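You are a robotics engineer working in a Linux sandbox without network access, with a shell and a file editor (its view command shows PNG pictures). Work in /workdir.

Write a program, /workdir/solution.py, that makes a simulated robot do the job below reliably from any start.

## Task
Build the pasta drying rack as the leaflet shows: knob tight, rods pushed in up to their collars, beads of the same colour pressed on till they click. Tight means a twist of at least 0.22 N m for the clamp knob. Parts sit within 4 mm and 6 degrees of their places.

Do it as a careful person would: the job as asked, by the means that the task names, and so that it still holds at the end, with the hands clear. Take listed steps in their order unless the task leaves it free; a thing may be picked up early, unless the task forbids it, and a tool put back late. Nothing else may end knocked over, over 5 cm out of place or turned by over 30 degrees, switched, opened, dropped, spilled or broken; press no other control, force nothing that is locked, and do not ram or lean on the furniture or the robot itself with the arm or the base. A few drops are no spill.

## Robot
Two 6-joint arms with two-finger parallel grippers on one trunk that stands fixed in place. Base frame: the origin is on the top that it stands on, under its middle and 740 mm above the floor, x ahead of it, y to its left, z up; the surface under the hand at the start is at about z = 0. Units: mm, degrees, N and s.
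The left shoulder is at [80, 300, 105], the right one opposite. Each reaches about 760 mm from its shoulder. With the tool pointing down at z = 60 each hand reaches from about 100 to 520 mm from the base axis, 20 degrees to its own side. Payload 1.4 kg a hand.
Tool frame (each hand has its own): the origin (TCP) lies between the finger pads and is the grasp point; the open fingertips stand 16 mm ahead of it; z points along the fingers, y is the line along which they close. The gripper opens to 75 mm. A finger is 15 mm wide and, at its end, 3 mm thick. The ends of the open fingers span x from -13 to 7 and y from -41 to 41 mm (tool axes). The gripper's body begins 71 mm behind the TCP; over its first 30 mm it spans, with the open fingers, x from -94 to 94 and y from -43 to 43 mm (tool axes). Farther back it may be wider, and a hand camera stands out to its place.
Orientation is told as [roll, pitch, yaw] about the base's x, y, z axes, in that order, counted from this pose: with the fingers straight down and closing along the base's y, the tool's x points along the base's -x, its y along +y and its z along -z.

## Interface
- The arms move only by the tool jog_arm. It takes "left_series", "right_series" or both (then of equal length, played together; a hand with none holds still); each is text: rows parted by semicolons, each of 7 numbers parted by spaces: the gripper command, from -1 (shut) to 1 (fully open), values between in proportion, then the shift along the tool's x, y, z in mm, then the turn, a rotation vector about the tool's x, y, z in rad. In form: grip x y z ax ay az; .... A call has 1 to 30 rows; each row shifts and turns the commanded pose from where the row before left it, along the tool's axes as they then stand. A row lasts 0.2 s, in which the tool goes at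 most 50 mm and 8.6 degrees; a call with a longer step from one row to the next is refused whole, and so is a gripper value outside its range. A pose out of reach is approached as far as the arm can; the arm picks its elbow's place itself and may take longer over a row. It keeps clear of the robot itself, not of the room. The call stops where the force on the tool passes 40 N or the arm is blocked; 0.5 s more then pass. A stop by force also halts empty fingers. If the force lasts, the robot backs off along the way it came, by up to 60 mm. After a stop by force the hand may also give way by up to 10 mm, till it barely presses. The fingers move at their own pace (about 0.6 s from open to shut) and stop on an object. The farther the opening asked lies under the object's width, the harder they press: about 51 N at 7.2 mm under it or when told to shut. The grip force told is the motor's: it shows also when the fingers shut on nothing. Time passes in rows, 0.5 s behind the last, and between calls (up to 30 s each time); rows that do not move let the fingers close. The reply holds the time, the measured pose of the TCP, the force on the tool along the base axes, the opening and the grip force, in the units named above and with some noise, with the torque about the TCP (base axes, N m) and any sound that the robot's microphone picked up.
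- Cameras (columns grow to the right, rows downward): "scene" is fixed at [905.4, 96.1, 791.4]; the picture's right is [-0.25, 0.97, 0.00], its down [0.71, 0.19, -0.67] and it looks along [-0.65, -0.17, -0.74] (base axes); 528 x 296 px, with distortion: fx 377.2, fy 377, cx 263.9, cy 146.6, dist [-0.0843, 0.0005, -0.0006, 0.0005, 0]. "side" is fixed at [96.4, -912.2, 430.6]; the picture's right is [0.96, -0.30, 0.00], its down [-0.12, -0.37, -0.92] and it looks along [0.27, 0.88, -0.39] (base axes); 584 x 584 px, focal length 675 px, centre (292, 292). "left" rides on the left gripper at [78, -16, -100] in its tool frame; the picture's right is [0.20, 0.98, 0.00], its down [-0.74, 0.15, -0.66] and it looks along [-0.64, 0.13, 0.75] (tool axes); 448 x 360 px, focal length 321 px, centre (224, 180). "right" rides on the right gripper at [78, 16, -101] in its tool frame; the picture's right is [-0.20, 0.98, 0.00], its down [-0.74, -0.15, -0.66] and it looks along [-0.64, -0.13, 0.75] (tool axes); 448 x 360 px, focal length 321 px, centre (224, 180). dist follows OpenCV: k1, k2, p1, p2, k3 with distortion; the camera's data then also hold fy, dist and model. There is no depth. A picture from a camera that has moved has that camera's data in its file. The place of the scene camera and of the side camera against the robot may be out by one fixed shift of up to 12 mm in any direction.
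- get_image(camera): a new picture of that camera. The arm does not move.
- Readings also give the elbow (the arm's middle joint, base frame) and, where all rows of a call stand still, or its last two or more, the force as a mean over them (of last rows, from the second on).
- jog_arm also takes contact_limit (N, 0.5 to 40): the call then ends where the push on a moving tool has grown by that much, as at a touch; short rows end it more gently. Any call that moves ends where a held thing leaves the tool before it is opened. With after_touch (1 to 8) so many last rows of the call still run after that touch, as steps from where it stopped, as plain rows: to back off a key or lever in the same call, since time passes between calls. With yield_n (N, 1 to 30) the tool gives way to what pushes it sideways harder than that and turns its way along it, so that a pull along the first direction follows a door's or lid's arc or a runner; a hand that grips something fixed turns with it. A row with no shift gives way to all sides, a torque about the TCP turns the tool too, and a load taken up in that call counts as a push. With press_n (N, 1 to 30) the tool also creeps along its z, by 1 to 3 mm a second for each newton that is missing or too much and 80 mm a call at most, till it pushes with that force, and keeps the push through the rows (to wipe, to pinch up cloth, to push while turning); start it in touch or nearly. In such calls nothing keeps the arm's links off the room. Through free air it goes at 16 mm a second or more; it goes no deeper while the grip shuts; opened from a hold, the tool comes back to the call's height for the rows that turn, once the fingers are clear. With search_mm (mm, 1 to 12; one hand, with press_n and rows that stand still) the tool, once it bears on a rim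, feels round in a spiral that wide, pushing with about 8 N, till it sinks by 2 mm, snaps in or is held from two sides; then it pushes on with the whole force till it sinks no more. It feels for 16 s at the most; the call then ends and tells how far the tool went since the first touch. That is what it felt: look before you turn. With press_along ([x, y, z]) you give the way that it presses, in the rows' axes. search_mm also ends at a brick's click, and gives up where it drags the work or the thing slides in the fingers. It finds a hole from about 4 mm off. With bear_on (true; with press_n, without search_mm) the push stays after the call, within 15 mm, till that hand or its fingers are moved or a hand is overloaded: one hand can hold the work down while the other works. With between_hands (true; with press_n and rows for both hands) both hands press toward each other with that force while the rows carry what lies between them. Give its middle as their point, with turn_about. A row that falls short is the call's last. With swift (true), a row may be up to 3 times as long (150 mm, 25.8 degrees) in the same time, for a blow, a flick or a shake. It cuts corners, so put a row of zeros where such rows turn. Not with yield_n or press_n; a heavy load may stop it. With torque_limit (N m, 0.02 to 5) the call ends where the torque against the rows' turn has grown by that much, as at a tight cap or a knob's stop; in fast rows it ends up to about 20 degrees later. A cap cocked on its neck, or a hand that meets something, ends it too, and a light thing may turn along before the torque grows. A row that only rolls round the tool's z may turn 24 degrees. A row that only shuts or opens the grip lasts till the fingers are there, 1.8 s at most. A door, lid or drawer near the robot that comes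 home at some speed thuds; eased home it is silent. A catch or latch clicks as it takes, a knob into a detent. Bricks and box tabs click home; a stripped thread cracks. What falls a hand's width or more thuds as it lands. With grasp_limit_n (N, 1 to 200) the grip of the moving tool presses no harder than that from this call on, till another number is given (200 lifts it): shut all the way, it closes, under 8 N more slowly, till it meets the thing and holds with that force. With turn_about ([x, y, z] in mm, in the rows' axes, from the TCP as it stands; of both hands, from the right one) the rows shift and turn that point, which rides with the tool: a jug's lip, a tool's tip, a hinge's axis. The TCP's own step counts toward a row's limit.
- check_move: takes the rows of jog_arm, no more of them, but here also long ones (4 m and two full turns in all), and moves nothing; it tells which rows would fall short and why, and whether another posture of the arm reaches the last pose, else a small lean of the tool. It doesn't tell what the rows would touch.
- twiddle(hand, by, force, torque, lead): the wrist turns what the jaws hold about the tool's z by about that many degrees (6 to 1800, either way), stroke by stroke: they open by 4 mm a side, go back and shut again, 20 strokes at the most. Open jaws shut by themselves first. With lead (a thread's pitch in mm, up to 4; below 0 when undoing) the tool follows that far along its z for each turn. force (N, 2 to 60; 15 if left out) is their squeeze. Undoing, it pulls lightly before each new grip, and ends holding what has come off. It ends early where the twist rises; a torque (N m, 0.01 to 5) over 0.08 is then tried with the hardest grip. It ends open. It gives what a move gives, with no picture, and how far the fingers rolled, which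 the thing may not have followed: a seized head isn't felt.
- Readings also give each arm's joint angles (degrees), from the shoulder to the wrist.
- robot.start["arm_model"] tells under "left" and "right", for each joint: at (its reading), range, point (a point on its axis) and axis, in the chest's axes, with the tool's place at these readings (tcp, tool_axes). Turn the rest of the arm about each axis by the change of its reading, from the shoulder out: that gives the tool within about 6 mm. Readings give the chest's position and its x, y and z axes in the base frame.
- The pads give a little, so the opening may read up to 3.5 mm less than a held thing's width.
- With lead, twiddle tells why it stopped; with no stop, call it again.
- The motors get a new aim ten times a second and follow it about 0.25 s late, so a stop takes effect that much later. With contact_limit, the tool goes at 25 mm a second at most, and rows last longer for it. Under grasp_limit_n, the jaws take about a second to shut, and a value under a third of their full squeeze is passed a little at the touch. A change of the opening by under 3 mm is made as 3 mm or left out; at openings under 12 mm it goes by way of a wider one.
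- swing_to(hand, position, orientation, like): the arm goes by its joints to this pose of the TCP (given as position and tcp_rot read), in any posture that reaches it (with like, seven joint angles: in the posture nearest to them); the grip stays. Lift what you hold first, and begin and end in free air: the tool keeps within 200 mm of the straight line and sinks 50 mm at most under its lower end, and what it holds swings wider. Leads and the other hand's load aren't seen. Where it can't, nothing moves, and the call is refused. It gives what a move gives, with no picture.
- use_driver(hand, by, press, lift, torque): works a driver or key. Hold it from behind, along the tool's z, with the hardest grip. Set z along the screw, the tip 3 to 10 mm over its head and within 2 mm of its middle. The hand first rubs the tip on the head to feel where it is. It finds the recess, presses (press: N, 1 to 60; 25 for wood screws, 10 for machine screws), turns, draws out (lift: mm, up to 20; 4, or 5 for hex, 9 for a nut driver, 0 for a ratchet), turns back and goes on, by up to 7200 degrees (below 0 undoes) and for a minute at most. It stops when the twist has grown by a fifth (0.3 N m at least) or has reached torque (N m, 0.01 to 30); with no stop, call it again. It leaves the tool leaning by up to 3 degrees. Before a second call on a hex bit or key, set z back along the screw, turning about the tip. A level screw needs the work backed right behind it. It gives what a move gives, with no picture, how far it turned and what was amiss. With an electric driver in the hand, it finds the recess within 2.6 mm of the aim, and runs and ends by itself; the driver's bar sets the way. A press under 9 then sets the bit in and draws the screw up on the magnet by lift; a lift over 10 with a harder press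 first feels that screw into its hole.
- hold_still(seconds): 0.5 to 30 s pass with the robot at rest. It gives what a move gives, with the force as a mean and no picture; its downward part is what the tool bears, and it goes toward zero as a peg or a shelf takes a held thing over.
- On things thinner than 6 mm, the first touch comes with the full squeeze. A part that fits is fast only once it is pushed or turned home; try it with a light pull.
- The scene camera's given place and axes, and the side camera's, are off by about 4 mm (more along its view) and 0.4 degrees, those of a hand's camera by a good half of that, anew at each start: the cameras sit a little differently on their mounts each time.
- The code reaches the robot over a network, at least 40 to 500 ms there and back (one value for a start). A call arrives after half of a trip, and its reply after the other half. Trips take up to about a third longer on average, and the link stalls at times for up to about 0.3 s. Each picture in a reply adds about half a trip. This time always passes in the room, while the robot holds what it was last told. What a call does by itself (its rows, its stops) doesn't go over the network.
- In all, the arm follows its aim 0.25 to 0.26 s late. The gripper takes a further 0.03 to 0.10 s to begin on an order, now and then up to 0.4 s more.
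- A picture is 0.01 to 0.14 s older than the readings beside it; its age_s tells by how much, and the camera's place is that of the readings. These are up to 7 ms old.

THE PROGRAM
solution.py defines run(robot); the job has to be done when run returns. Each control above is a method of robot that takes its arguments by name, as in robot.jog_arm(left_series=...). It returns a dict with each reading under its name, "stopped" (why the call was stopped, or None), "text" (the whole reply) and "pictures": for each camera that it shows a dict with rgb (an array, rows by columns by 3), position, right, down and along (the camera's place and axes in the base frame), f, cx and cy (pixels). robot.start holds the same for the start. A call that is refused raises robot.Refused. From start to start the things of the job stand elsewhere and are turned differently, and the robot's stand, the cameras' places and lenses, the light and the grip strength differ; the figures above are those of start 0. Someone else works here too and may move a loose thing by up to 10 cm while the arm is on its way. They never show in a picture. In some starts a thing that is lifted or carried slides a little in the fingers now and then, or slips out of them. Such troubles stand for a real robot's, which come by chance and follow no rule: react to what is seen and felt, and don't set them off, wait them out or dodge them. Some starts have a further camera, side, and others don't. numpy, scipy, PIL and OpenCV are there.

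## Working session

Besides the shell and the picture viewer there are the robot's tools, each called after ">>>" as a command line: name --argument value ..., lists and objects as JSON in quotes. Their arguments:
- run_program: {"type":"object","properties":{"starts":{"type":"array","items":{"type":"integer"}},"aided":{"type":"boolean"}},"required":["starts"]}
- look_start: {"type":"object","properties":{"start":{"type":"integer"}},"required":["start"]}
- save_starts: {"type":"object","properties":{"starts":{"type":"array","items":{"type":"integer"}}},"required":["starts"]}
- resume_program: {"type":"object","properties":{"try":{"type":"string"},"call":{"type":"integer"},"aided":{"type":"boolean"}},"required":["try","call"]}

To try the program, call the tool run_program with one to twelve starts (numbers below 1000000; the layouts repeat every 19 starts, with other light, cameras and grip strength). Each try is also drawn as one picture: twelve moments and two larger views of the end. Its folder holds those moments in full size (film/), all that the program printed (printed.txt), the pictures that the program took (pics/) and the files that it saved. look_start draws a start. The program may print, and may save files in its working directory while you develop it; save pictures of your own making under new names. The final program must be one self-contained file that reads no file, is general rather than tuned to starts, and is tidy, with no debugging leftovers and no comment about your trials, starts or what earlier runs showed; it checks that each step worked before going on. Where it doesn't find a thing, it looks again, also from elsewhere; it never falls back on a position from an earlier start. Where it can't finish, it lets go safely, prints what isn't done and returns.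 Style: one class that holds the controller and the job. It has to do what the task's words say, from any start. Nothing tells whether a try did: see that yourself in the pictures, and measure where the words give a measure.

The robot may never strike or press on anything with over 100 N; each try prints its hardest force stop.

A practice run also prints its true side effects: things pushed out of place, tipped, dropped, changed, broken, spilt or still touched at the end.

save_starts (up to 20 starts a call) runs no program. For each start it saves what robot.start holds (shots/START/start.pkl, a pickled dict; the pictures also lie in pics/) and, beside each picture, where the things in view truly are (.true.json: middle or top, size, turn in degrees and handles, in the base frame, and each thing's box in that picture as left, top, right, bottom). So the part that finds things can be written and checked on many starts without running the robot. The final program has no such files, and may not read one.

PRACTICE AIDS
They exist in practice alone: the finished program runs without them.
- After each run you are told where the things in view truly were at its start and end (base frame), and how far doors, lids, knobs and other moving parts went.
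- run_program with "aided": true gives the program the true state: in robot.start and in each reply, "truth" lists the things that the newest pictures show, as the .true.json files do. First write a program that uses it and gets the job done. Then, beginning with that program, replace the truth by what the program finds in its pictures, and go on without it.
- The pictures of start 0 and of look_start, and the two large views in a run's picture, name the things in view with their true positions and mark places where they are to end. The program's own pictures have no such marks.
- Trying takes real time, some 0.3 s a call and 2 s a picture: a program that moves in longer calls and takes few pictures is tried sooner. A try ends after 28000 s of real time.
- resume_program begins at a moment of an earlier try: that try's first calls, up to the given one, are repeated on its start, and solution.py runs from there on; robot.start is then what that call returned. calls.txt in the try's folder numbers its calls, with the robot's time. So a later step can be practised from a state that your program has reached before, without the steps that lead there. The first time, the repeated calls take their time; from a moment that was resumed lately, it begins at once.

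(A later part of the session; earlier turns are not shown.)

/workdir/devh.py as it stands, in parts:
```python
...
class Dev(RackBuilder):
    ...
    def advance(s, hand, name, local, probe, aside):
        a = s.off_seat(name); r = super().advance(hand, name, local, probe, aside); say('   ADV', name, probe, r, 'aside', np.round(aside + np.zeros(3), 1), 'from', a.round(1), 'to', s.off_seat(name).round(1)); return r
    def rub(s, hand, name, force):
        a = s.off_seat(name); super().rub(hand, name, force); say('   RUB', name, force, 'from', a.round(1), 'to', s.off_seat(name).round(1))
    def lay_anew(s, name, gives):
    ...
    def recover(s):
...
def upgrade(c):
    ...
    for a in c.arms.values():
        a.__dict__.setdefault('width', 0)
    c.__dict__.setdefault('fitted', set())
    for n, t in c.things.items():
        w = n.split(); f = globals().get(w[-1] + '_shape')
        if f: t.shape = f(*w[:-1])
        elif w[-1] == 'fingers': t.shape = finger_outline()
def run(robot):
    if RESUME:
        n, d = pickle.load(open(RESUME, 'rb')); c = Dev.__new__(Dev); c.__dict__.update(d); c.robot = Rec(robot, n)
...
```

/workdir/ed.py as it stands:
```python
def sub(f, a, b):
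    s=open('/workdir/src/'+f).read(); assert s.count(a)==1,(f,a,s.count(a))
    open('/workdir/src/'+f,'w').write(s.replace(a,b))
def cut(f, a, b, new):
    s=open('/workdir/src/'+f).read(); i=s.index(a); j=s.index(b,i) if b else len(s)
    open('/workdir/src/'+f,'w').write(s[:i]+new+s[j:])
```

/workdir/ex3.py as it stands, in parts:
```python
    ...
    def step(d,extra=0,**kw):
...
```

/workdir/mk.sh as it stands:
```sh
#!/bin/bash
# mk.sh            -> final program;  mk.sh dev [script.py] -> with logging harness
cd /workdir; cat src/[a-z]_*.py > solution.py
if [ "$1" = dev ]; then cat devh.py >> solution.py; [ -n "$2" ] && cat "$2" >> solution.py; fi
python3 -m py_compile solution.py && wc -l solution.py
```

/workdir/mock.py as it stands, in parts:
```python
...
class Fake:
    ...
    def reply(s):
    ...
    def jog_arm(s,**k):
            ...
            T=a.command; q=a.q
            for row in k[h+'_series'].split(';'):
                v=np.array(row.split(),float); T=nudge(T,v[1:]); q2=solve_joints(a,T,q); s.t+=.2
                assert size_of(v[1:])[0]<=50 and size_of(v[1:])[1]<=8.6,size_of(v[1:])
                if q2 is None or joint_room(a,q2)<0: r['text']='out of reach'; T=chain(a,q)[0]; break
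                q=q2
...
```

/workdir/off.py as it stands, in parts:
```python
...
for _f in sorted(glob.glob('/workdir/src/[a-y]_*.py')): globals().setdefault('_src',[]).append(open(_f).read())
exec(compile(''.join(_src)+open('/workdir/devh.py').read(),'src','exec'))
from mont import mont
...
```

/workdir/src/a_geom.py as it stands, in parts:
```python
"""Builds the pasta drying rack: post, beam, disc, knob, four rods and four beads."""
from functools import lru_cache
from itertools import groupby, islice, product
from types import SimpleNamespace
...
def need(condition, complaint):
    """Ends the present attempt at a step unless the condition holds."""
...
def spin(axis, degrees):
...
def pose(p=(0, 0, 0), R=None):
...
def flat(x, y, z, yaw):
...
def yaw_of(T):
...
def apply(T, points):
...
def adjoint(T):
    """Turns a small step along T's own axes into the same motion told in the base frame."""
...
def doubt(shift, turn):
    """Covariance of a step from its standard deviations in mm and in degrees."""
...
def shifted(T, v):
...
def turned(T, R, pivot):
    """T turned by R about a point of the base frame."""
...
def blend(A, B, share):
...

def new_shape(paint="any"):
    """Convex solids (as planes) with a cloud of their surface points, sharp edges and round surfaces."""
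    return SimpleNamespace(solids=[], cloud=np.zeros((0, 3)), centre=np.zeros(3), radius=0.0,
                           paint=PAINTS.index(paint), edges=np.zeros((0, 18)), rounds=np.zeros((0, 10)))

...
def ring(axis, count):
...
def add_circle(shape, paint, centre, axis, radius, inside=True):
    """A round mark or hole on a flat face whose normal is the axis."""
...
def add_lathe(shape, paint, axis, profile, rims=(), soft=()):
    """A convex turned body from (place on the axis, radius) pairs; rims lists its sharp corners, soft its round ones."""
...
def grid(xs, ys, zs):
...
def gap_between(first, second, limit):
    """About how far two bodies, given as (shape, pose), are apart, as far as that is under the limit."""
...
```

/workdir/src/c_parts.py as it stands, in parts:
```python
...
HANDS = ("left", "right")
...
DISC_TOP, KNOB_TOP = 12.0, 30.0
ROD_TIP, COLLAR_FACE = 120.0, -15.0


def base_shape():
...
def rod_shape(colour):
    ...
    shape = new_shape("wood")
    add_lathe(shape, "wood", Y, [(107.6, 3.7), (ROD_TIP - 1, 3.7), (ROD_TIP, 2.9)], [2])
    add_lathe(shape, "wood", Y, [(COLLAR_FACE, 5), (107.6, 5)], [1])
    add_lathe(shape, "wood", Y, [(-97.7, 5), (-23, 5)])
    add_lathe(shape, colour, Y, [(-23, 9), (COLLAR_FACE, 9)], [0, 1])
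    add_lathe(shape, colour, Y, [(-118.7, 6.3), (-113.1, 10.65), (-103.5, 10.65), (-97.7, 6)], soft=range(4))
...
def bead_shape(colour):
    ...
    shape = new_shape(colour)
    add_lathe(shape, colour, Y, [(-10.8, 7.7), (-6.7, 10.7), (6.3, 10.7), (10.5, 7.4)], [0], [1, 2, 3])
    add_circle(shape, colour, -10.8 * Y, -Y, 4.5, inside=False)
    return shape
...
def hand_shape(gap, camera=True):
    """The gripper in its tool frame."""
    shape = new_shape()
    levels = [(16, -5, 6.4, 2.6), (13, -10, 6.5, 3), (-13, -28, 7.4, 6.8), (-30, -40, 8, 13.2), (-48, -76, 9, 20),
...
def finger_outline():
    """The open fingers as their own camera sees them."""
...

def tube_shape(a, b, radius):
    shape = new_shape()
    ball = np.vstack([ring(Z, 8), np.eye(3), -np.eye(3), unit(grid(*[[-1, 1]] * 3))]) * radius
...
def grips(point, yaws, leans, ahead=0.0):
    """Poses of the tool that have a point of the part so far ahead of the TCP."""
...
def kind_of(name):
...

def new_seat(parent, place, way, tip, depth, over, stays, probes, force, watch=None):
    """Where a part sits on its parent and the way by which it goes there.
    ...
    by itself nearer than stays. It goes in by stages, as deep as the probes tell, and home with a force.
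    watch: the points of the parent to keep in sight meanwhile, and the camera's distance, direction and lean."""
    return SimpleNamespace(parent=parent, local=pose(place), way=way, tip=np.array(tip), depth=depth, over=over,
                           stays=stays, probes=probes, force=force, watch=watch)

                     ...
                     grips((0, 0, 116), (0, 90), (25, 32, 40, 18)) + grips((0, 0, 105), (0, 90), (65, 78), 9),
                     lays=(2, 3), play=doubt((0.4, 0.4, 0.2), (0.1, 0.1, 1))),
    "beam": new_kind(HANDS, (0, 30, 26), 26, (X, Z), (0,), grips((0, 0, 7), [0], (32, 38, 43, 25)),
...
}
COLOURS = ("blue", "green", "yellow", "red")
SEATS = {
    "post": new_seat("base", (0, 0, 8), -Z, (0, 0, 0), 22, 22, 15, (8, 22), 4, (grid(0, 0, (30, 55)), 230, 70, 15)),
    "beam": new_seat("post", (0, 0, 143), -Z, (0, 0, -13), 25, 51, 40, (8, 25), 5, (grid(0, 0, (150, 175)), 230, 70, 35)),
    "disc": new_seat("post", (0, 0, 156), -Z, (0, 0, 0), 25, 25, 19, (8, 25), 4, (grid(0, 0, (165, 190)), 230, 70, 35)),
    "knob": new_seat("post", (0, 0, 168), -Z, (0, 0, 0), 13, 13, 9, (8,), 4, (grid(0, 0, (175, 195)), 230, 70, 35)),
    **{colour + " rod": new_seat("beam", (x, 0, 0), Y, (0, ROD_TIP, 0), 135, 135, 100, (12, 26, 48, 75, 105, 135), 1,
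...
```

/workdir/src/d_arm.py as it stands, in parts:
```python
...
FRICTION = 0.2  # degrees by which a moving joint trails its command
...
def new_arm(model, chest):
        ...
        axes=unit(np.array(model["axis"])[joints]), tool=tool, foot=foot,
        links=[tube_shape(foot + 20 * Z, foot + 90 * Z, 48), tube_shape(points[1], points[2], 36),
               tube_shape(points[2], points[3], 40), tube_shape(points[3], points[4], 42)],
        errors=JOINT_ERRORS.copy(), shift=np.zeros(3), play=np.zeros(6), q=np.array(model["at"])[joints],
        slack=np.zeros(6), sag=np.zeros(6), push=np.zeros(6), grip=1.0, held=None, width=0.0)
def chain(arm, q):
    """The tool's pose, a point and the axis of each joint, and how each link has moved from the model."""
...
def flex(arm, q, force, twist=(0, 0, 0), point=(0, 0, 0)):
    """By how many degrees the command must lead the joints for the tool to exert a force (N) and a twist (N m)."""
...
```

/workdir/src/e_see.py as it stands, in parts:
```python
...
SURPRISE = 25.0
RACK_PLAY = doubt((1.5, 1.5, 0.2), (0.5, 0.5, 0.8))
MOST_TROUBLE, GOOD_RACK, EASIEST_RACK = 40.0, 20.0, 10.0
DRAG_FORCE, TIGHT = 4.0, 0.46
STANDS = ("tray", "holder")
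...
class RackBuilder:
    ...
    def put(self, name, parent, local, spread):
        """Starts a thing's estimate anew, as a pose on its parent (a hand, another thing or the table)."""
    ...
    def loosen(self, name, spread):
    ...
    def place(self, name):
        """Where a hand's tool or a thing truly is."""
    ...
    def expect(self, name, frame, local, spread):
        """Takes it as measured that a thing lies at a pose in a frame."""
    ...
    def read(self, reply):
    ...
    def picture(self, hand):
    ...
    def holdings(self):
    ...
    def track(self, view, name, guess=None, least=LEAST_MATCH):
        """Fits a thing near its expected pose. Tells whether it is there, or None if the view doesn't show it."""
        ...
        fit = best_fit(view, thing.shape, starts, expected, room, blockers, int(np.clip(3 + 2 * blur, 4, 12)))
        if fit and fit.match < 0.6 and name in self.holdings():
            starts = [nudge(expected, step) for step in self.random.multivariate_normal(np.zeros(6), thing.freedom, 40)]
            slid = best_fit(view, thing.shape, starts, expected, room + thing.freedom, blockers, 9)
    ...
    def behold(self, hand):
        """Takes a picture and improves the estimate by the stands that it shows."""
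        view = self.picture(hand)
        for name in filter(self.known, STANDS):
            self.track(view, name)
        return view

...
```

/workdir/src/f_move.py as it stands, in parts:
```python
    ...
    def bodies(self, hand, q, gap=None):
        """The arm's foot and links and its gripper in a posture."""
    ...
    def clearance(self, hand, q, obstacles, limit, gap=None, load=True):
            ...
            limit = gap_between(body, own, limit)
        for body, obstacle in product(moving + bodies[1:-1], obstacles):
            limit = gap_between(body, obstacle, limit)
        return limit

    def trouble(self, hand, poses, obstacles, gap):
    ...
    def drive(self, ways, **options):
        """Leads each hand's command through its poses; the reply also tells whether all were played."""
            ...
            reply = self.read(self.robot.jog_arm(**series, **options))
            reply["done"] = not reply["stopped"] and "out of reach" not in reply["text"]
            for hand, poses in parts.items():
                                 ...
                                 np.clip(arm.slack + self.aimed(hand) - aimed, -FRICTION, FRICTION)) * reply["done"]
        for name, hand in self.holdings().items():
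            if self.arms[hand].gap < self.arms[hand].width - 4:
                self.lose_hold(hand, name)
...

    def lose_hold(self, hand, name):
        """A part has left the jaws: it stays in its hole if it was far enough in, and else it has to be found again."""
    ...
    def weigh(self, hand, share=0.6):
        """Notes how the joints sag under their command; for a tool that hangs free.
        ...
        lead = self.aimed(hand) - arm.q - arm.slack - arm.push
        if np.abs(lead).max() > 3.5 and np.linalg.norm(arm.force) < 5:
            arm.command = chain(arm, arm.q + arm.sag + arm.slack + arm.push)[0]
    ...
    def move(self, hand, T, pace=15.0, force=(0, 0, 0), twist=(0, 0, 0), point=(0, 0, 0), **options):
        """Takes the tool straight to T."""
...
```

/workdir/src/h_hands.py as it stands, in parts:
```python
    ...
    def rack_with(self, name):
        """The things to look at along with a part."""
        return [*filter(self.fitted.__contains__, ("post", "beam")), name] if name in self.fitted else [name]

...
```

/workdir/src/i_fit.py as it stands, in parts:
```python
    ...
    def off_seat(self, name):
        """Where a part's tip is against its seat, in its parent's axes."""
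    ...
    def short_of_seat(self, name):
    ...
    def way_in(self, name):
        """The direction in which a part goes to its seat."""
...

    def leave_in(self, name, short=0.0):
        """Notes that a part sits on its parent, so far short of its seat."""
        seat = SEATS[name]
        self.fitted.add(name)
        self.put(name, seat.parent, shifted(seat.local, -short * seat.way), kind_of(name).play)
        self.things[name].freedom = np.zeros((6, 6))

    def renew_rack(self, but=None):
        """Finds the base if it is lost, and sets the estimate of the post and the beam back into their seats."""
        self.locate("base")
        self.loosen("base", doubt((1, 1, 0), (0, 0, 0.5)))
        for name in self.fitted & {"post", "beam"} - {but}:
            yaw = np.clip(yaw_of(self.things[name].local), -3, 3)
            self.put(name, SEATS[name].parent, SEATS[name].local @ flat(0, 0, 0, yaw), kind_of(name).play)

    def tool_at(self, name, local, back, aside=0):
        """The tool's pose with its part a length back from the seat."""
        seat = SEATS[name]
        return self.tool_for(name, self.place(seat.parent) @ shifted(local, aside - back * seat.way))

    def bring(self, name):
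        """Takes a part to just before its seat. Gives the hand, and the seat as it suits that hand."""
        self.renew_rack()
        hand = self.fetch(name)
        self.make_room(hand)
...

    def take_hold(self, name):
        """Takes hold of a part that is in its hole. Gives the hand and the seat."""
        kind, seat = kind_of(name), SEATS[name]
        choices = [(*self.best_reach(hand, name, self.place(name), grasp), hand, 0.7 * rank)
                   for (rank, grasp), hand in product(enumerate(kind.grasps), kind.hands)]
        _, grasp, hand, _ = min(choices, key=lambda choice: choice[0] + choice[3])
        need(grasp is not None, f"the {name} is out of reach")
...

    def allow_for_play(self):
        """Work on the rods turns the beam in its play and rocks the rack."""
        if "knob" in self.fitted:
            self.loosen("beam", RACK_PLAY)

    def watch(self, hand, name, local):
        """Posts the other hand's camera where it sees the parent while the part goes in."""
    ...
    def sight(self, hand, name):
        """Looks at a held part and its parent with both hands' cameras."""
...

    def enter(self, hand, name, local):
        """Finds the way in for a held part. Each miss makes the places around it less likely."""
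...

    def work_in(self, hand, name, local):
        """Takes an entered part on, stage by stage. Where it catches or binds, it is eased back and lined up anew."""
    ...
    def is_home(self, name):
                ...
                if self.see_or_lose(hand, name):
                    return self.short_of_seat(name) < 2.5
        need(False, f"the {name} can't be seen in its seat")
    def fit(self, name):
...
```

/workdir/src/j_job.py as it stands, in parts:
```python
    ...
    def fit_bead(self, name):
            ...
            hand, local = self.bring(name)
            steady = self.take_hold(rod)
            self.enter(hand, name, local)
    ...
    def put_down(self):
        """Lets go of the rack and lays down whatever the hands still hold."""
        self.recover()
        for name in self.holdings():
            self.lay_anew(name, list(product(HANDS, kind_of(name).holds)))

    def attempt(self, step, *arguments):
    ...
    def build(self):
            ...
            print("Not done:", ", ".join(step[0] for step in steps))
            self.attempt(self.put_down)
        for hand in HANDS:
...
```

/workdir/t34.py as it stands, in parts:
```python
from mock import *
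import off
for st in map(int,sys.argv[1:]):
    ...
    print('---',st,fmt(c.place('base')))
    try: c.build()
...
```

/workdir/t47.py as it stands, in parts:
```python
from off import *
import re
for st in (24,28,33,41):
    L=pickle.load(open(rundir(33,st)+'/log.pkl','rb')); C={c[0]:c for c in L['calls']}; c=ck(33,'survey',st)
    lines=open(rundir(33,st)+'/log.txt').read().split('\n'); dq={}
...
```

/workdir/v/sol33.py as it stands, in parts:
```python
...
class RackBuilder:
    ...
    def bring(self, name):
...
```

View /workdir/v/a.png

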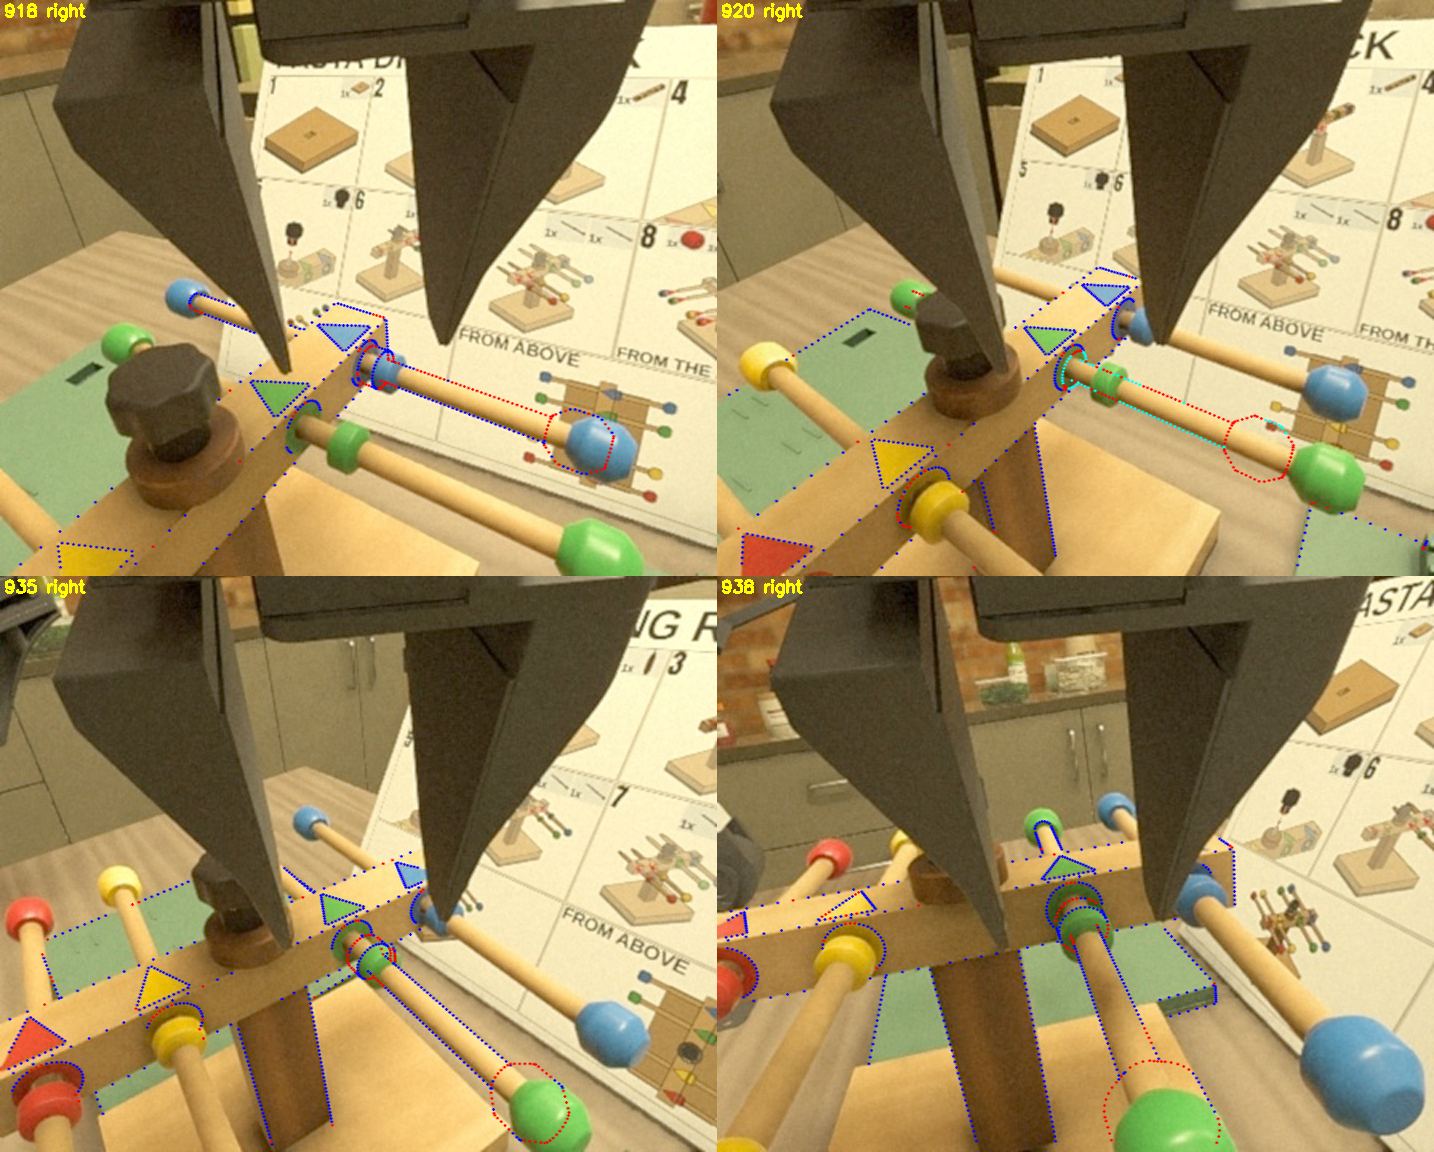

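```bash
cd /workdir && cat > e1.py <<'E'
from ed import *
sub('a_geom.py','from functools import lru_cache\n','import re\nfrom functools import lru_cache\n')
sub('a_geom.py','''def new_shape(paint="any"):
    """Convex solids (as planes) with a cloud of their surface points, sharp edges and round surfaces."""
    return SimpleNamespace(solids=[], cloud=np.zeros((0, 3)), centre=np.zeros(3), radius=0.0,
''','''def new_shape(paint="any", guard=0.0):
    """Convex solids (as planes) with a cloud of their surface points, sharp edges and round surfaces.

    Two shapes that both have a guard must stay that much farther apart."""
    return SimpleNamespace(solids=[], cloud=np.zeros((0, 3)), centre=np.zeros(3), radius=0.0, guard=guard,
''')
sub('c_parts.py','ROD_TIP, COLLAR_FACE = 120.0, -15.0\n','ROD_TIP, COLLAR_FACE = 120.0, -15.0\nARM_GUARD = 12.0\n')
sub('c_parts.py','''    """The gripper in its tool frame."""
    shape = new_shape()''','''    """The gripper in its tool frame."""
    shape = new_shape(guard=ARM_GUARD)''')
sub('c_parts.py','''def tube_shape(a, b, radius):
    shape = new_shape()''','''def tube_shape(a, b, radius, guard=0.0):
    shape = new_shape(guard=guard)''')
sub('d_arm.py','''        links=[tube_shape(foot + 20 * Z, foot + 90 * Z, 48), tube_shape(points[1], points[2], 36),
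               tube_shape(points[2], points[3], 40), tube_shape(points[3], points[4], 42)],
''','''        links=[tube_shape(a, b, radius, ARM_GUARD)
               for a, b, radius in [(foot + 20 * Z, foot + 90 * Z, 48), *zip(points[1:], points[2:], (36, 40, 42))]],
''')
sub('f_move.py','''        for body, obstacle in product(moving + bodies[1:-1], obstacles):
            limit = gap_between(body, obstacle, limit)
''','''        for body, obstacle in product(moving + bodies[1:-1], obstacles):
            guard = min(body[0].guard, obstacle[0].guard)
            limit = gap_between(body, obstacle, limit + guard) - guard
''')
sub('c_parts.py','play=doubt((0.4, 0.4, 0.2), (0.1, 0.1, 1))','play=doubt((0.3, 0.3, 0.2), (0.1, 0.1, 0.5))')
sub('c_parts.py','''    add_lathe(shape, "wood", Y, [(107.6, 3.7), (ROD_TIP - 1, 3.7), (ROD_TIP, 2.9)], [2])
    add_lathe(shape, "wood", Y, [(COLLAR_FACE, 5), (107.6, 5)], [1])''','''    add_lathe(shape, "wood", Y, [(107.9, 3.7), (ROD_TIP - 1, 3.7), (ROD_TIP, 2.9)], [2])
    add_lathe(shape, "wood", Y, [(COLLAR_FACE, 5), (107.9, 5)], [1])''')
sub('c_parts.py','[(-23, 9), (COLLAR_FACE, 9)]','[(-23, 9.2), (COLLAR_FACE, 9.2)]')
sub('c_parts.py','''[(-10.8, 7.7), (-6.7, 10.7), (6.3, 10.7), (10.5, 7.4)], [0], [1, 2, 3])
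    add_circle(shape, colour, -10.8 * Y, -Y, 4.5, inside=False)''','''[(-10.6, 8.2), (-7.3, 10.65), (6.2, 10.65), (10.5, 7.3)], [0], [1, 2, 3])
    add_circle(shape, colour, -10.6 * Y, -Y, 4.1, inside=False)''')
# estimator variants
sub('e_see.py','RACK_PLAY = doubt((1.5, 1.5, 0.2), (0.5, 0.5, 0.8))\n','')
sub('e_see.py','''        """Takes a picture and improves the estimate by the stands that it shows."""
        view = self.picture(hand)
        for name in filter(self.known, STANDS):
            self.track(view, name)
''','''        """Takes a picture and improves the estimate by the near stands that it shows."""
        view = self.picture(hand)
        for name in filter(self.known, STANDS):
            if np.linalg.norm((self.place(name) - view.T)[:3, 3]) < 430:
                self.track(view, name)
''')
sub('e_see.py','''        if fit and fit.match < 0.6 and name in self.holdings():
''','''        if fit and fit.match < 0.65 and thing.parent and thing.freedom.any():
''')
sub('h_hands.py','''[*filter(self.fitted.__contains__, ("post", "beam")), name] if''','''["base", *filter(self.fitted.__contains__, ("post", "beam")), name] if''')
cut('i_fit.py','''    def leave_in(''','''    def tool_at(''','''    def leave_in(self, name, short=0.0):
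        """Notes that a part sits on its parent, so far short of its seat. One that lies level in its hole may slide."""
        seat = SEATS[name]
        self.fitted.add(name)
        self.put(name, seat.parent, shifted(seat.local, -short * seat.way), kind_of(name).play)
        self.things[name].freedom = doubt(20 * abs(seat.way[1]) * Y, 0)

    def renew_rack(self, but=None):
        """Finds the base if it is lost, and sets its estimate back on the table and the post's and beam's into their seats."""
        self.locate("base")
        self.loosen("base", doubt(1, (1, 1, 0.5)))
        T = self.place("base")
        self.expect("base", None, flat(*T[:2, 3], 0, yaw_of(T)), doubt((50, 50, 0.2), (0.05, 0.05, 50)))
        for name in self.fitted & {"post", "beam"} - {but}:
            yaw = np.clip(yaw_of(self.things[name].local), -3, 3)
            self.put(name, SEATS[name].parent, SEATS[name].local @ flat(0, 0, 0, yaw), kind_of(name).play)

    def allow_for_play(self):
        """Work on the rods rocks the rack and turns the beam in its play."""
        if "knob" in self.fitted:
            self.loosen("base", doubt((0.4, 0.4, 0.1), (0.4, 0.4, 0.2)))
            self.loosen("beam", doubt(0.1, (0.1, 0.1, 0.8)))

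''')
sub('i_fit.py','''    def allow_for_play(self):
        """Work on the rods turns the beam in its play and rocks the rack."""
        if "knob" in self.fitted:
            self.loosen("beam", RACK_PLAY)

''','')
# steady grasps
sub('i_fit.py','''    def take_hold(self, name):
        """Takes hold of a part that is in its hole. Gives the hand and the seat."""''','''    def take_hold(self, name, better=()):
        """Takes hold of a part that is in its hole, by one of the better grasps if it can. Gives the hand and the seat."""''')
sub('i_fit.py','''                   for (rank, grasp), hand in product(enumerate(kind.grasps), kind.hands)]
        _, grasp, hand, _ = min(''','''                   for (rank, grasp), hand in product(enumerate([*better, *kind.grasps]), kind.hands)]
        _, grasp, hand, _ = min(''')
sub('c_parts.py','COLOURS = (','STEADYING = [grasp for y in (-80, -66) for grasp in grips((0, y, 1), [90], (30, 20, 40, 10))]\nCOLOURS = (')
sub('j_job.py','self.take_hold(rod)','self.take_hold(rod, STEADYING)')
sub('i_fit.py','return self.short_of_seat(name) < 2.5','return self.short_of_seat(name) < 3')
# bookkeeping
cut('f_move.py','''            reply["done"] = not reply["stopped"] and "out''','''        for name, hand in self.holdings().items():
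            if self.arms[hand].gap''','''            short = re.search(r"out of reach.*?row (\\d+)", reply["text"])
            reply["done"] = not (reply["stopped"] or short)
            for hand, poses in parts.items():
                self.arms[hand].command = blend(*poses[int(short[1]) - 1:][:2], 0.5) if short else poses[-1]
            if not reply["done"]:
                break
        for hand, (q, aimed) in before.items():
            arm = self.arms[hand]
            if reply["done"]:
                arm.slack = np.where(np.abs(arm.q - q) > 0.08, FRICTION * np.sign(arm.q - q),
                                     np.clip(arm.slack + self.aimed(hand) - aimed, -FRICTION, FRICTION))
            else:
                self.take_stock(hand, reply["stopped"])
''')
sub('f_move.py','''    def lose_hold(self, hand, name):''','''    def take_stock(self, hand, stopped):
        """After a call that ended early. A stop sets the command to the tool's pose, and a free tool hangs under it."""
        arm = self.arms[hand]
        arm.push = arm.slack = np.zeros(6)
        if stopped:
            arm.command = arm.reading
        elif np.linalg.norm(arm.force) < FREE_FORCE:
            arm.command = chain(arm, arm.q + arm.sag)[0]
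        else:
            arm.push = self.aimed(hand) - arm.q - arm.sag

    def lose_hold(self, hand, name):''')
sub('f_move.py','np.linalg.norm(arm.force) < 5:','np.linalg.norm(arm.force) < FREE_FORCE:')
sub('e_see.py','DRAG_FORCE, TIGHT = 4.0, 0.46','FREE_FORCE, DRAG_FORCE, TIGHT = 5.0, 4.0, 0.46')
# enter
cut('i_fit.py','''    def enter(self''','''    def work_in(''','''    def line_up(self, hand, name, local, aside):
        """Takes a held part's tip to just before its hole, or so far aside of that."""
        seat = SEATS[name]
        self.sight(hand, name)
        self.weigh(hand)
        for _ in range(3):
            self.move(hand, self.tool_at(name, local, seat.depth + 3.5, aside), 4)
            self.weigh(hand)
            if np.linalg.norm(np.cross(seat.way, self.off_seat(name) - aside)) < 1.2:
                break

    def enter(self, hand, name, local):
        """Finds the way in for a held part: straight on, or else by rubbing it on the rim, here and there."""
        seat = SEATS[name]
        if seat.over > seat.depth:
            self.sight(hand, name)
            self.move(hand, self.tool_at(name, local, seat.depth + 10), 6)
        for attempt, aside in enumerate([0, 0, 0, *3 * ring(seat.way, 4)]):
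            self.line_up(hand, name, local, aside)
            if attempt:
                self.move(hand, self.tool_at(name, local, seat.depth, aside), 3)
                self.rub(hand, name, 2 if seat.way[2] else 1.5, 2.5)
                aside = self.off_seat(name) + self.short_of_seat(name) * seat.way
            if self.advance(hand, name, local, seat.probes[0], aside):
                tip, along = adjoint(pose(seat.tip)), np.abs(seat.way @ local[:3, :3])
                self.expect(name, seat.parent, shifted(local, -self.short_of_seat(name) * seat.way),
                            tip @ doubt(0.7 + 50 * along, 50) @ tip.T)
                return
            self.move(hand, self.tool_at(name, local, seat.depth + 9, aside), 5)
        need(False, f"the {name} found no way in")

    def rub(self, hand, name, force, reach=0.0):
        """Presses a caught part on lightly and sweeps its tip to and fro, in a new direction each time, so that it slips in.

        The sweeps just overcome the friction and go on by the reach; meanwhile the part wiggles about its way."""
        arm, way = self.arms[hand], self.way_in(name)
        tip, (first, second), poses = apply(self.things[name].local, SEATS[name].tip), ring(way, 4)[:2], []
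        for turn in np.r_[0, np.linspace(0, np.pi, 57)]:
            side = np.sin(8 * turn) * (np.cos(turn) * first + np.sin(turn) * second)
            arm.push = flex(arm, arm.q, force * (way + 1.1 * side), point=tip)
            wiggle = spin(way, SEATS[name].wiggle * np.sin(19 * turn))
            T = turned(chain(arm, arm.q + arm.sag + arm.push)[0], wiggle, apply(arm.reading, tip))
            poses.append(shifted(T, reach * side))
        self.drive({hand: poses})

''')
sub('c_parts.py','def new_seat(parent, place, way, tip, depth, over, stays, probes, force, watch=None):','def new_seat(parent, place, way, tip, depth, over, stays, probes, force, watch=None, wiggle=0.0):')
sub('c_parts.py','''the camera's distance, direction and lean."""''','''the camera's distance, direction and lean.
    wiggle: by how many degrees a part that has to be square is turned to and fro where it catches."""''')
sub('c_parts.py','force=force, watch=watch)','force=force, watch=watch, wiggle=wiggle)')
sub('c_parts.py','(grid(0, 0, (30, 55)), 230, 70, 15))','(grid(0, 0, (30, 55)), 230, 70, 15), 3)')
sub('c_parts.py','(grid(0, 0, (150, 175)), 230, 70, 35))','(grid(0, 0, (150, 175)), 230, 70, 35), 4)')
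# escalation
sub('j_job.py','''        """Lets go of the rack and lays down whatever the hands still hold."""
        self.recover()
        for name in self.holdings():
            self.lay_anew(name, list(product(HANDS, kind_of(name).holds)))
''','''        """Lays down whatever the hands still hold; it then has to be looked for anew."""
        for name in self.holdings():
            self.lay_anew(name, list(product(HANDS, kind_of(name).holds)))
            self.things[name].lost = True

    def give_up(self):
        self.recover()
        self.put_down()
''')
sub('j_job.py','''                    self.recover()
                step(''','''                    self.recover()
                if count in (3, 6):
                    self.put_down()
                step(''')
sub('j_job.py','self.attempt(self.put_down)','self.attempt(self.give_up)')
E
python3 e1.py && python3 - <<'E'
import re
s=open('/workdir/devh.py').read()
s=s.replace("""    def rub(s, hand, name, force):
        a = s.off_seat(name); super().rub(hand, name, force);""","""    def rub(s, hand, name, force, reach=0):
        a = s.off_seat(name); super().rub(hand, name, force, reach);""")
s=s.replace("""        a.__dict__.setdefault('width', 0)
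""","""        a.__dict__.setdefault('width', 0)
        for l in a.links: l.guard = ARM_GUARD
""")
s=s.replace("""        elif w[-1] == 'fingers': t.shape = finger_outline()
""","""        elif w[-1] == 'fingers': t.shape = finger_outline()
        t.shape.__dict__.setdefault('guard', 0)
""")
open('/workdir/devh.py','w').write(s)
E
./mk.sh dev; grep -n "STEP\|CHECKPOINT" runs/033_start41/log.txt | head -12; grep -n "CHECKPOINT" runs/033_start28/log.txt | head -22; cat s_chk.py
```

```text
2314 solution.py
1:=== CHECKPOINT survey 0
2:=== STEP survey t0 cpu1 21:45:25
100:=== CHECKPOINT fit_post 31
101:=== STEP fit_post t67 cpu33 21:46:58
149:=== CHECKPOINT fit_beam 57
150:=== STEP fit_beam t128 cpu37 21:47:45
448:=== CHECKPOINT fit_disc 242
449:=== STEP fit_disc t398 cpu53 21:52:44
499:=== CHECKPOINT start_knob 267
500:=== STEP start_knob t442 cpu57 21:53:26
540:=== CHECKPOINT tighten_knob 289
541:=== STEP tighten_knob t479 cpu61 21:54:00
1:=== CHECKPOINT survey 0
101:=== CHECKPOINT fit_post 31
150:=== CHECKPOINT fit_beam 58
230:=== CHECKPOINT fit_disc 109
285:=== CHECKPOINT start_knob 137
388:=== CHECKPOINT tighten_knob 194
549:=== CHECKPOINT fit_blue rod 333
621:=== CHECKPOINT fit_green rod 370
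698:=== CHECKPOINT fit_yellow rod 408
762:=== CHECKPOINT fit_red rod 440
855:=== CHECKPOINT fit_bead_blue bead 485
953:=== CHECKPOINT fit_bead_green bead 535
1046:=== CHECKPOINT fit_bead_yellow bead 579
1190:=== CHECKPOINT fit_bead_red bead 648
1329:=== CHECKPOINT check_blue rod 714
1338:=== CHECKPOINT check_green rod 717
1347:=== CHECKPOINT check_yellow rod 719
1356:=== CHECKPOINT check_red rod 721
1365:=== CHECKPOINT park_left 723
1369:=== CHECKPOINT park_right 723
CKS=False
def chk(c,hand,T):
    a=c.arms[hand]; r=c.robot.check_move(**{hand+'_series':' '.join('%.5f'%v for v in (0.1,*offset(a.command,T)))}); return r['text'].replace('\n',' ')
def script(c):
    out=[]
    for hand,a in c.arms.items():
        c.move(hand, pose((*a.reading[:2, 3], 230), heading(0, 28)), 30); c.swing(hand,[a.q,c.lookout(hand,-25)])
    a=c.arms['left']; c.set_gap('left',41)
    for P in ((160,330,26),(160,255,26),(190,300,26)):
        for yaw in (90,-90):
            for lean in (-15,0,20,35):
                for s in (0,10,20,30):
                    T=pose(P,spin(Y,s))@grips((0,0,0),[yaw],[lean],12.5)[0]; q=solve_joints(a,T)
                    if joint_room(a,q)<0: continue
                    B=c.bodies('left',q-joint_errors(a,q),41)
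                    out.append(('left',P,yaw,lean,s,q,chk(c,'left',T)))
                    say('L',P,yaw,lean,s,'room %.0f'%joint_room(a,q),[round(gap_between(B[-1],b,80)) for b in B[:2]],out[-1][-1][:230])
    c.swing('left',[a.q,c.lookout('left',-100)]); a=c.arms['right']; c.set_gap('right',41); c.swing('right',[a.q,c.lookout('right',60)])
    for P in ((160,330,26),(160,255,26)):
        for lean in (20,35,45):
            for s in (0,10,20,30):
                T=pose(P,spin(Y,s))@grips((0,0,0),[90],[lean],12.5)[0]; q=solve_joints(a,T)
                if joint_room(a,q)<0: continue
                B=c.bodies('right',q-joint_errors(a,q),41); O=c.bodies('left',c.arms['left'].q)
                out.append(('right',P,90,lean,s,q,chk(c,'right',T)))
                say('R',P,lean,s,'room %.0f'%joint_room(a,q),[round(min(gap_between(m,b,80) for m in B[1:])) for b in O],out[-1][-1][:230])
    pickle.dump(out,open('chk.pkl','wb'))
```

```bash
cd /workdir && cat > s_rub.py <<'E'
CKS=False
def trials(c,hand,name,local,errs,force,reach):
    seat=SEATS[name]; across=ring(seat.way,4)[:2]; out=[]
    for k,(a,b,yaw) in enumerate(errs):
        if k%4==0: c.sight(hand,name)
        loc=local@pose(R=spin(seat.way,yaw)); aside=np.array([a,b])@across
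        for _ in range(3):
            c.weigh(hand); c.move(hand,c.tool_at(name,loc,seat.depth+3.5,aside),4)
        c.weigh(hand); c.move(hand,c.tool_at(name,loc,seat.depth,aside),3)
        c.rub(hand,name,force,reach); d=c.short_of_seat(name); aside=c.off_seat(name)+d*seat.way
        c.move(hand,c.tool_at(name,loc,seat.depth-seat.probes[0],aside),3); e=c.short_of_seat(name)
        ok=e<seat.depth-seat.probes[0]+4.5; out.append(ok)
        say('TRIAL',name,force,reach,(a,b,yaw),ok,'%.1f %.1f'%(seat.depth-d,seat.depth-e),aside.round(1))
        c.move(hand,c.tool_at(name,loc,seat.depth+9,aside),4); c.pause(hand)
        if c.short_of_seat(name)<seat.depth+3: c.move(hand,c.tool_at(name,local,seat.depth+12,0),4)
    print(name,force,reach,''.join('+' if o else '-' for o in out))
E
cat s_rub.py > s_a.py; cat >> s_a.py <<'E'
RESUME='/workdir/runs/033_start41/ck_fit_beam.pkl'
def script(c):
    name='beam'; hand,local=c.bring(name); c.watch(hand,name,local); seat=SEATS[name]
    c.sight(hand,name); c.move(hand,c.tool_at(name,local,seat.depth+10),6); c.line_up(hand,name,local,0); c.compare()
    E=[(0,0,0),(2.5,0,0),(0,2.5,0),(-2.5,0,0),(0,-2.5,0),(0,0,4),(0,0,-4),(2,2,3),(-2,2,-3),(-2,-2,3),(2,-2,-3),(4,0,0),(0,4,0),(-4,0,0),(0,-4,0),(0,0,0)]
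    for force,reach in ((2,2.5),(1.2,4)): trials(c,hand,name,local,E,force,reach); c.compare()
E
./mk.sh dev s_a.py
```

```text
2336 solution.py
```

>>> resume_program --try "033_start41" --call 57 --aided true

```text
start 41: the program ran to its end; ended at 907 s after 325 calls; force stops 0; side effects: pr beam is still touched; picture: runs/034_start41/film.png
truly, at the start (base frame, mm): pasta rack base middle [222.0, 3.0, 15.0], turned -91.0 degrees; pasta rack post middle [325.0, 330.0, 95.0], turned -90.0 degrees; pasta rack beam middle [245.0, 165.0, 29.0], turned -90.0 degrees; clamp disc middle [270.0, 330.0, 22.0], turned -90.0 degrees; red drying rod middle [228.0, -234.0, 29.0], turned 0.0 degrees; yellow drying rod middle [278.0, -234.0, 29.0], turned 0.0 degrees; green drying rod middle [328.0, -234.0, 29.0], turned 0.0 degrees; blue drying rod middle [178.0, -234.0, 29.0], turned 0.0 degrees; clamp knob middle [259.0, 269.0, 31.0], turned -164.0 degrees; red end bead middle [160.0, 255.0, 26.0], turned 160.0 degrees; yellow end bead middle [215.0, 255.0, 26.0], turned 160.0 degrees; green end bead middle [160.0, 330.0, 26.0], turned 160.0 degrees; blue end bead middle [215.0, 330.0, 26.0], turned 160.0 degrees; pasta rack parts holder middle [245.0, 245.0, 9.0], turned -90.0 degrees; rod holder middle [252.0, -234.0, 15.0], turned -90.0 degrees; pasta drying rack leaflet middle [465.0, 10.0, 133.0], turned -90.0 degrees
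truly, at the end (base frame, mm): pasta rack base middle [220.0, 6.0, 15.0], turned -91.0 degrees; pasta rack post middle [220.0, 7.0, 99.0], turned -91.0 degrees; pasta rack beam middle [216.0, 5.0, 184.0], turned -91.0 degrees; clamp disc middle [270.0, 330.0, 22.0], turned -90.0 degrees; red drying rod middle [228.0, -234.0, 29.0], turned 0.0 degrees; yellow drying rod middle [278.0, -234.0, 29.0], turned 0.0 degrees; green drying rod middle [328.0, -234.0, 29.0], turned 0.0 degrees; blue drying rod middle [178.0, -234.0, 29.0], turned 0.0 degrees; clamp knob middle [259.0, 269.0, 31.0], turned -164.0 degrees; red end bead middle [160.0, 255.0, 26.0], turned 160.0 degrees; yellow end bead middle [215.0, 255.0, 26.0], turned 160.0 degrees; green end bead middle [160.0, 330.0, 26.0], turned 160.0 degrees; blue end bead middle [215.0, 330.0, 26.0], turned 160.0 degrees; rod holder middle [252.0, -234.0, 15.0], turned -90.0 degrees; pasta drying rack leaflet middle [465.0, 10.0, 133.0], turned -90.0 degrees; pasta rack parts holder middle [245.0, 245.0, 9.0], turned -90.0 degrees
beam 2 2.5 +++++++-++++++-+
beam 1.2 4 +++++----+-+++-+
calls 382 pics 23 cpu 10
```

```bash
cd /workdir; grep -E "TRIAL|TRUTH" runs/034_start41/log.txt | sed 's/  */ /g'
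```

```text
 TRUTH beam [220 4 179] y-91 t0 e[3 1 0]
TRIAL beam 2 2.5 (0, 0, 0) True 2.2 7.7 [-2. 2.7 0. ]
TRIAL beam 2 2.5 (2.5, 0, 0) True 2.3 7.4 [-3.9 -0.4 0. ]
TRIAL beam 2 2.5 (0, 2.5, 0) True 4.2 8.8 [-4.1 1.3 0. ]
TRIAL beam 2 2.5 (-2.5, 0, 0) True 3.3 8.2 [-2.1 3. 0. ]
TRIAL beam 2 2.5 (0, -2.5, 0) True 3.7 7.6 [-1.3 2.5 0. ]
TRIAL beam 2 2.5 (0, 0, 4) True 4.2 8.9 [-1.1 0.3 0. ]
TRIAL beam 2 2.5 (0, 0, -4) True 5.0 9.3 [-3.6 0.9 0. ]
TRIAL beam 2 2.5 (2, 2, 3) False -0.5 -0.1 [-4. -2. 0.]
TRIAL beam 2 2.5 (-2, 2, -3) True 2.5 7.9 [-5. 3.9 0. ]
TRIAL beam 2 2.5 (-2, -2, 3) True 2.5 6.9 [-1.2 2.4 0. ]
TRIAL beam 2 2.5 (2, -2, -3) True 4.5 8.3 [-1.5 0.9 0. ]
TRIAL beam 2 2.5 (4, 0, 0) True 4.4 8.6 [-4.2 -0.9 0. ]
TRIAL beam 2 2.5 (0, 4, 0) True 3.0 7.6 [-7. -0.1 0. ]
TRIAL beam 2 2.5 (-4, 0, 0) True 4.3 9.5 [-3.4 3.7 0. ]
TRIAL beam 2 2.5 (0, -4, 0) False -0.8 -1.5 [ 3.6 -0.4 0. ]
TRIAL beam 2 2.5 (0, 0, 0) True 5.1 9.6 [-4.5 2.6 0. ]
 TRUTH base [219 5 15] y-90 t0 e[4 1 2] | post [220 5 99] y-90 t0 e[ 3 1 -1] | beam [216 9 183] y-91 t0 e[2 1 1]
TRIAL beam 1.2 4 (0, 0, 0) True 4.4 9.2 [-1.8 1. 0. ]
TRIAL beam 1.2 4 (2.5, 0, 0) True 2.4 8.2 [-1.5 -0.5 0. ]
TRIAL beam 1.2 4 (0, 2.5, 0) True 2.7 8.5 [-3. 2.8 0. ]
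TRIAL beam 1.2 4 (-2.5, 0, 0) True 2.4 8.0 [-2.8 2.9 0. ]
TRIAL beam 1.2 4 (0, -2.5, 0) True 2.1 7.7 [-1.1 2.2 0. ]
TRIAL beam 1.2 4 (0, 0, 4) False 1.4 2.5 [-1.6 0. 0. ]
TRIAL beam 1.2 4 (0, 0, -4) False 0.1 0.2 [0.2 0.8 0. ]
TRIAL beam 1.2 4 (2, 2, 3) False -1.4 -1.3 [-5.7 -1.6 0. ]
TRIAL beam 1.2 4 (-2, 2, -3) False -0.9 -0.9 [-3.8 1.7 0. ]
TRIAL beam 1.2 4 (-2, -2, 3) True 1.4 7.7 [0.3 3.1 0. ]
TRIAL beam 1.2 4 (2, -2, -3) False -0.8 -0.9 [ 2.9 -2. 0. ]
TRIAL beam 1.2 4 (4, 0, 0) True 2.0 8.2 [-1.1 -1.1 0. ]
TRIAL beam 1.2 4 (0, 4, 0) True 2.7 7.7 [-4.9 1.6 0. ]
TRIAL beam 1.2 4 (-4, 0, 0) True -0.8 7.4 [-2.3 4.8 0. ]
TRIAL beam 1.2 4 (0, -4, 0) False -0.9 -0.9 [ 1.9 -0.8 0. ]
TRIAL beam 1.2 4 (0, 0, 0) True 0.9 7.4 [-1.8 1.6 0. ]
 TRUTH base [220 6 15] y-91 t0 e[3 1 2] | post [220 7 99] y-91 t0 e[ 3 -1 -1] | beam [216 5 184] y-91 t0 e[4 2 1]
```

```bash
cd /workdir && python3 - <<'E'
from ed import *
sub('i_fit.py','''        self.drive({hand: poses})

''','''        self.drive({hand: poses})
        self.loosen("base", doubt((1.5, 1.5, 0), (0, 0, 0.7)))

''')
E
sed -i "s/r\['text'\]='out of reach'; T=chain(a,q)\[0\]; break/r['text']='out of reach: row %d'%(i+1); T=chain(a,q)[0]; break/; s/for row in k\[h+'_series'\].split(';'):/for i,row in enumerate(k[h+'_series'].split(';')):/" mock.py
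(python3 t34.py 0 1 2 3 4 5 6 7 8 9 > v/m1.txt 2>&1 &  python3 t34.py 10 11 12 13 14 15 16 17 18 > v/m2.txt 2>&1; wait); cat v/m1.txt v/m2.txt
```

```text
--- 0 [394. -35.   0.] y91.0 t0.0
0 calls 402 t 757 cpu 44 [369.8 -70.1   0. ] y3.8 t0.0 12
--- 1 [310. -75.   0.] y-15.0 t0.0
1 calls 387 t 698 cpu 22 [310.5 -74.9   0. ] y-15.1 t0.0 12
--- 2 [220. -96.   0.] y-1.0 t0.0
2 calls 397 t 733 cpu 46 [292.  -50.6  -0. ] y-3.2 t0.0 12
--- 3 [222.   3.   0.] y-1.0 t0.0
Trouble: no hand can move the green bead
Trouble: no hand can move the green bead
Trouble: no hand can move the red bead
Trouble: no hand can move the red bead
3 calls 413 t 752 cpu 53 [249.8  11.2   0. ] y3.6 t0.0 12
--- 4 [232. -33.   0.] y4.0 t0.0
4 calls 376 t 695 cpu 27 [233.  -33.1  -0. ] y4.0 t0.0 12
--- 5 [312. -37.   0.] y7.0 t0.0
5 calls 375 t 685 cpu 23 [313.3 -36.7   0. ] y6.8 t0.0 12
--- 6 [387.  -1.   0.] y-3.0 t0.0
6 calls 386 t 665 cpu 21 [387.9  -0.9   0. ] y-3.3 t0.0 12
--- 7 [365.  19.   0.] y-6.0 t0.0
7 calls 382 t 684 cpu 21 [366.2  18.8   0. ] y-6.3 t0.0 12
--- 8 [304. -96.   0.] y2.0 t0.0
8 calls 391 t 728 cpu 25 [304.1 -95.9  -0. ] y1.8 t0.0 12
--- 9 [246. -32.   0.] y-173.0 t0.0
9 calls 407 t 756 cpu 25 [246.9 -32.1  -0. ] y7.1 t0.0 12
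--- 10 [278.  11.   0.] y9.0 t0.0
10 calls 379 t 690 cpu 23 [278.9  11.1   0. ] y9.0 t0.0 12
--- 11 [370. -91.   0.] y5.0 t0.0
11 calls 375 t 691 cpu 24 [371.1 -90.9   0. ] y5.1 t0.0 12
--- 12 [348. -32.   0.] y4.0 t0.0
12 calls 388 t 695 cpu 21 [349.  -31.8   0. ] y4.0 t0.0 12
--- 13 [305. -79.   0.] y0.0 t0.0
13 calls 378 t 691 cpu 23 [305.2 -79.    0. ] y-0.2 t0.0 12
--- 14 [ 371. -100.    0.] y-6.0 t0.0
14 calls 431 t 786 cpu 43 [ 370.9 -100.1    0. ] y-6.1 t0.0 12
--- 15 [273. -34.   0.] y-166.0 t0.0
15 calls 374 t 695 cpu 24 [273.8 -33.8   0. ] y13.7 t0.0 12
--- 16 [222. -88.   0.] y4.0 t0.0
16 calls 380 t 698 cpu 36 [293.  -71.1  -0. ] y-10.5 t0.0 12
--- 17 [284.  12.   0.] y3.0 t0.0
17 calls 373 t 678 cpu 21 [285.2  12.1   0. ] y2.9 t0.0 12
--- 18 [284. -92.   0.] y166.0 t0.0
18 calls 394 t 709 cpu 38 [292.4 -70.   -0. ] y-9.7 t0.0 12
```

```bash
cd /workdir && ./mk.sh dev && rm -rf src_bak35 && cp -r src src_bak35
```

```text
2315 solution.py
```

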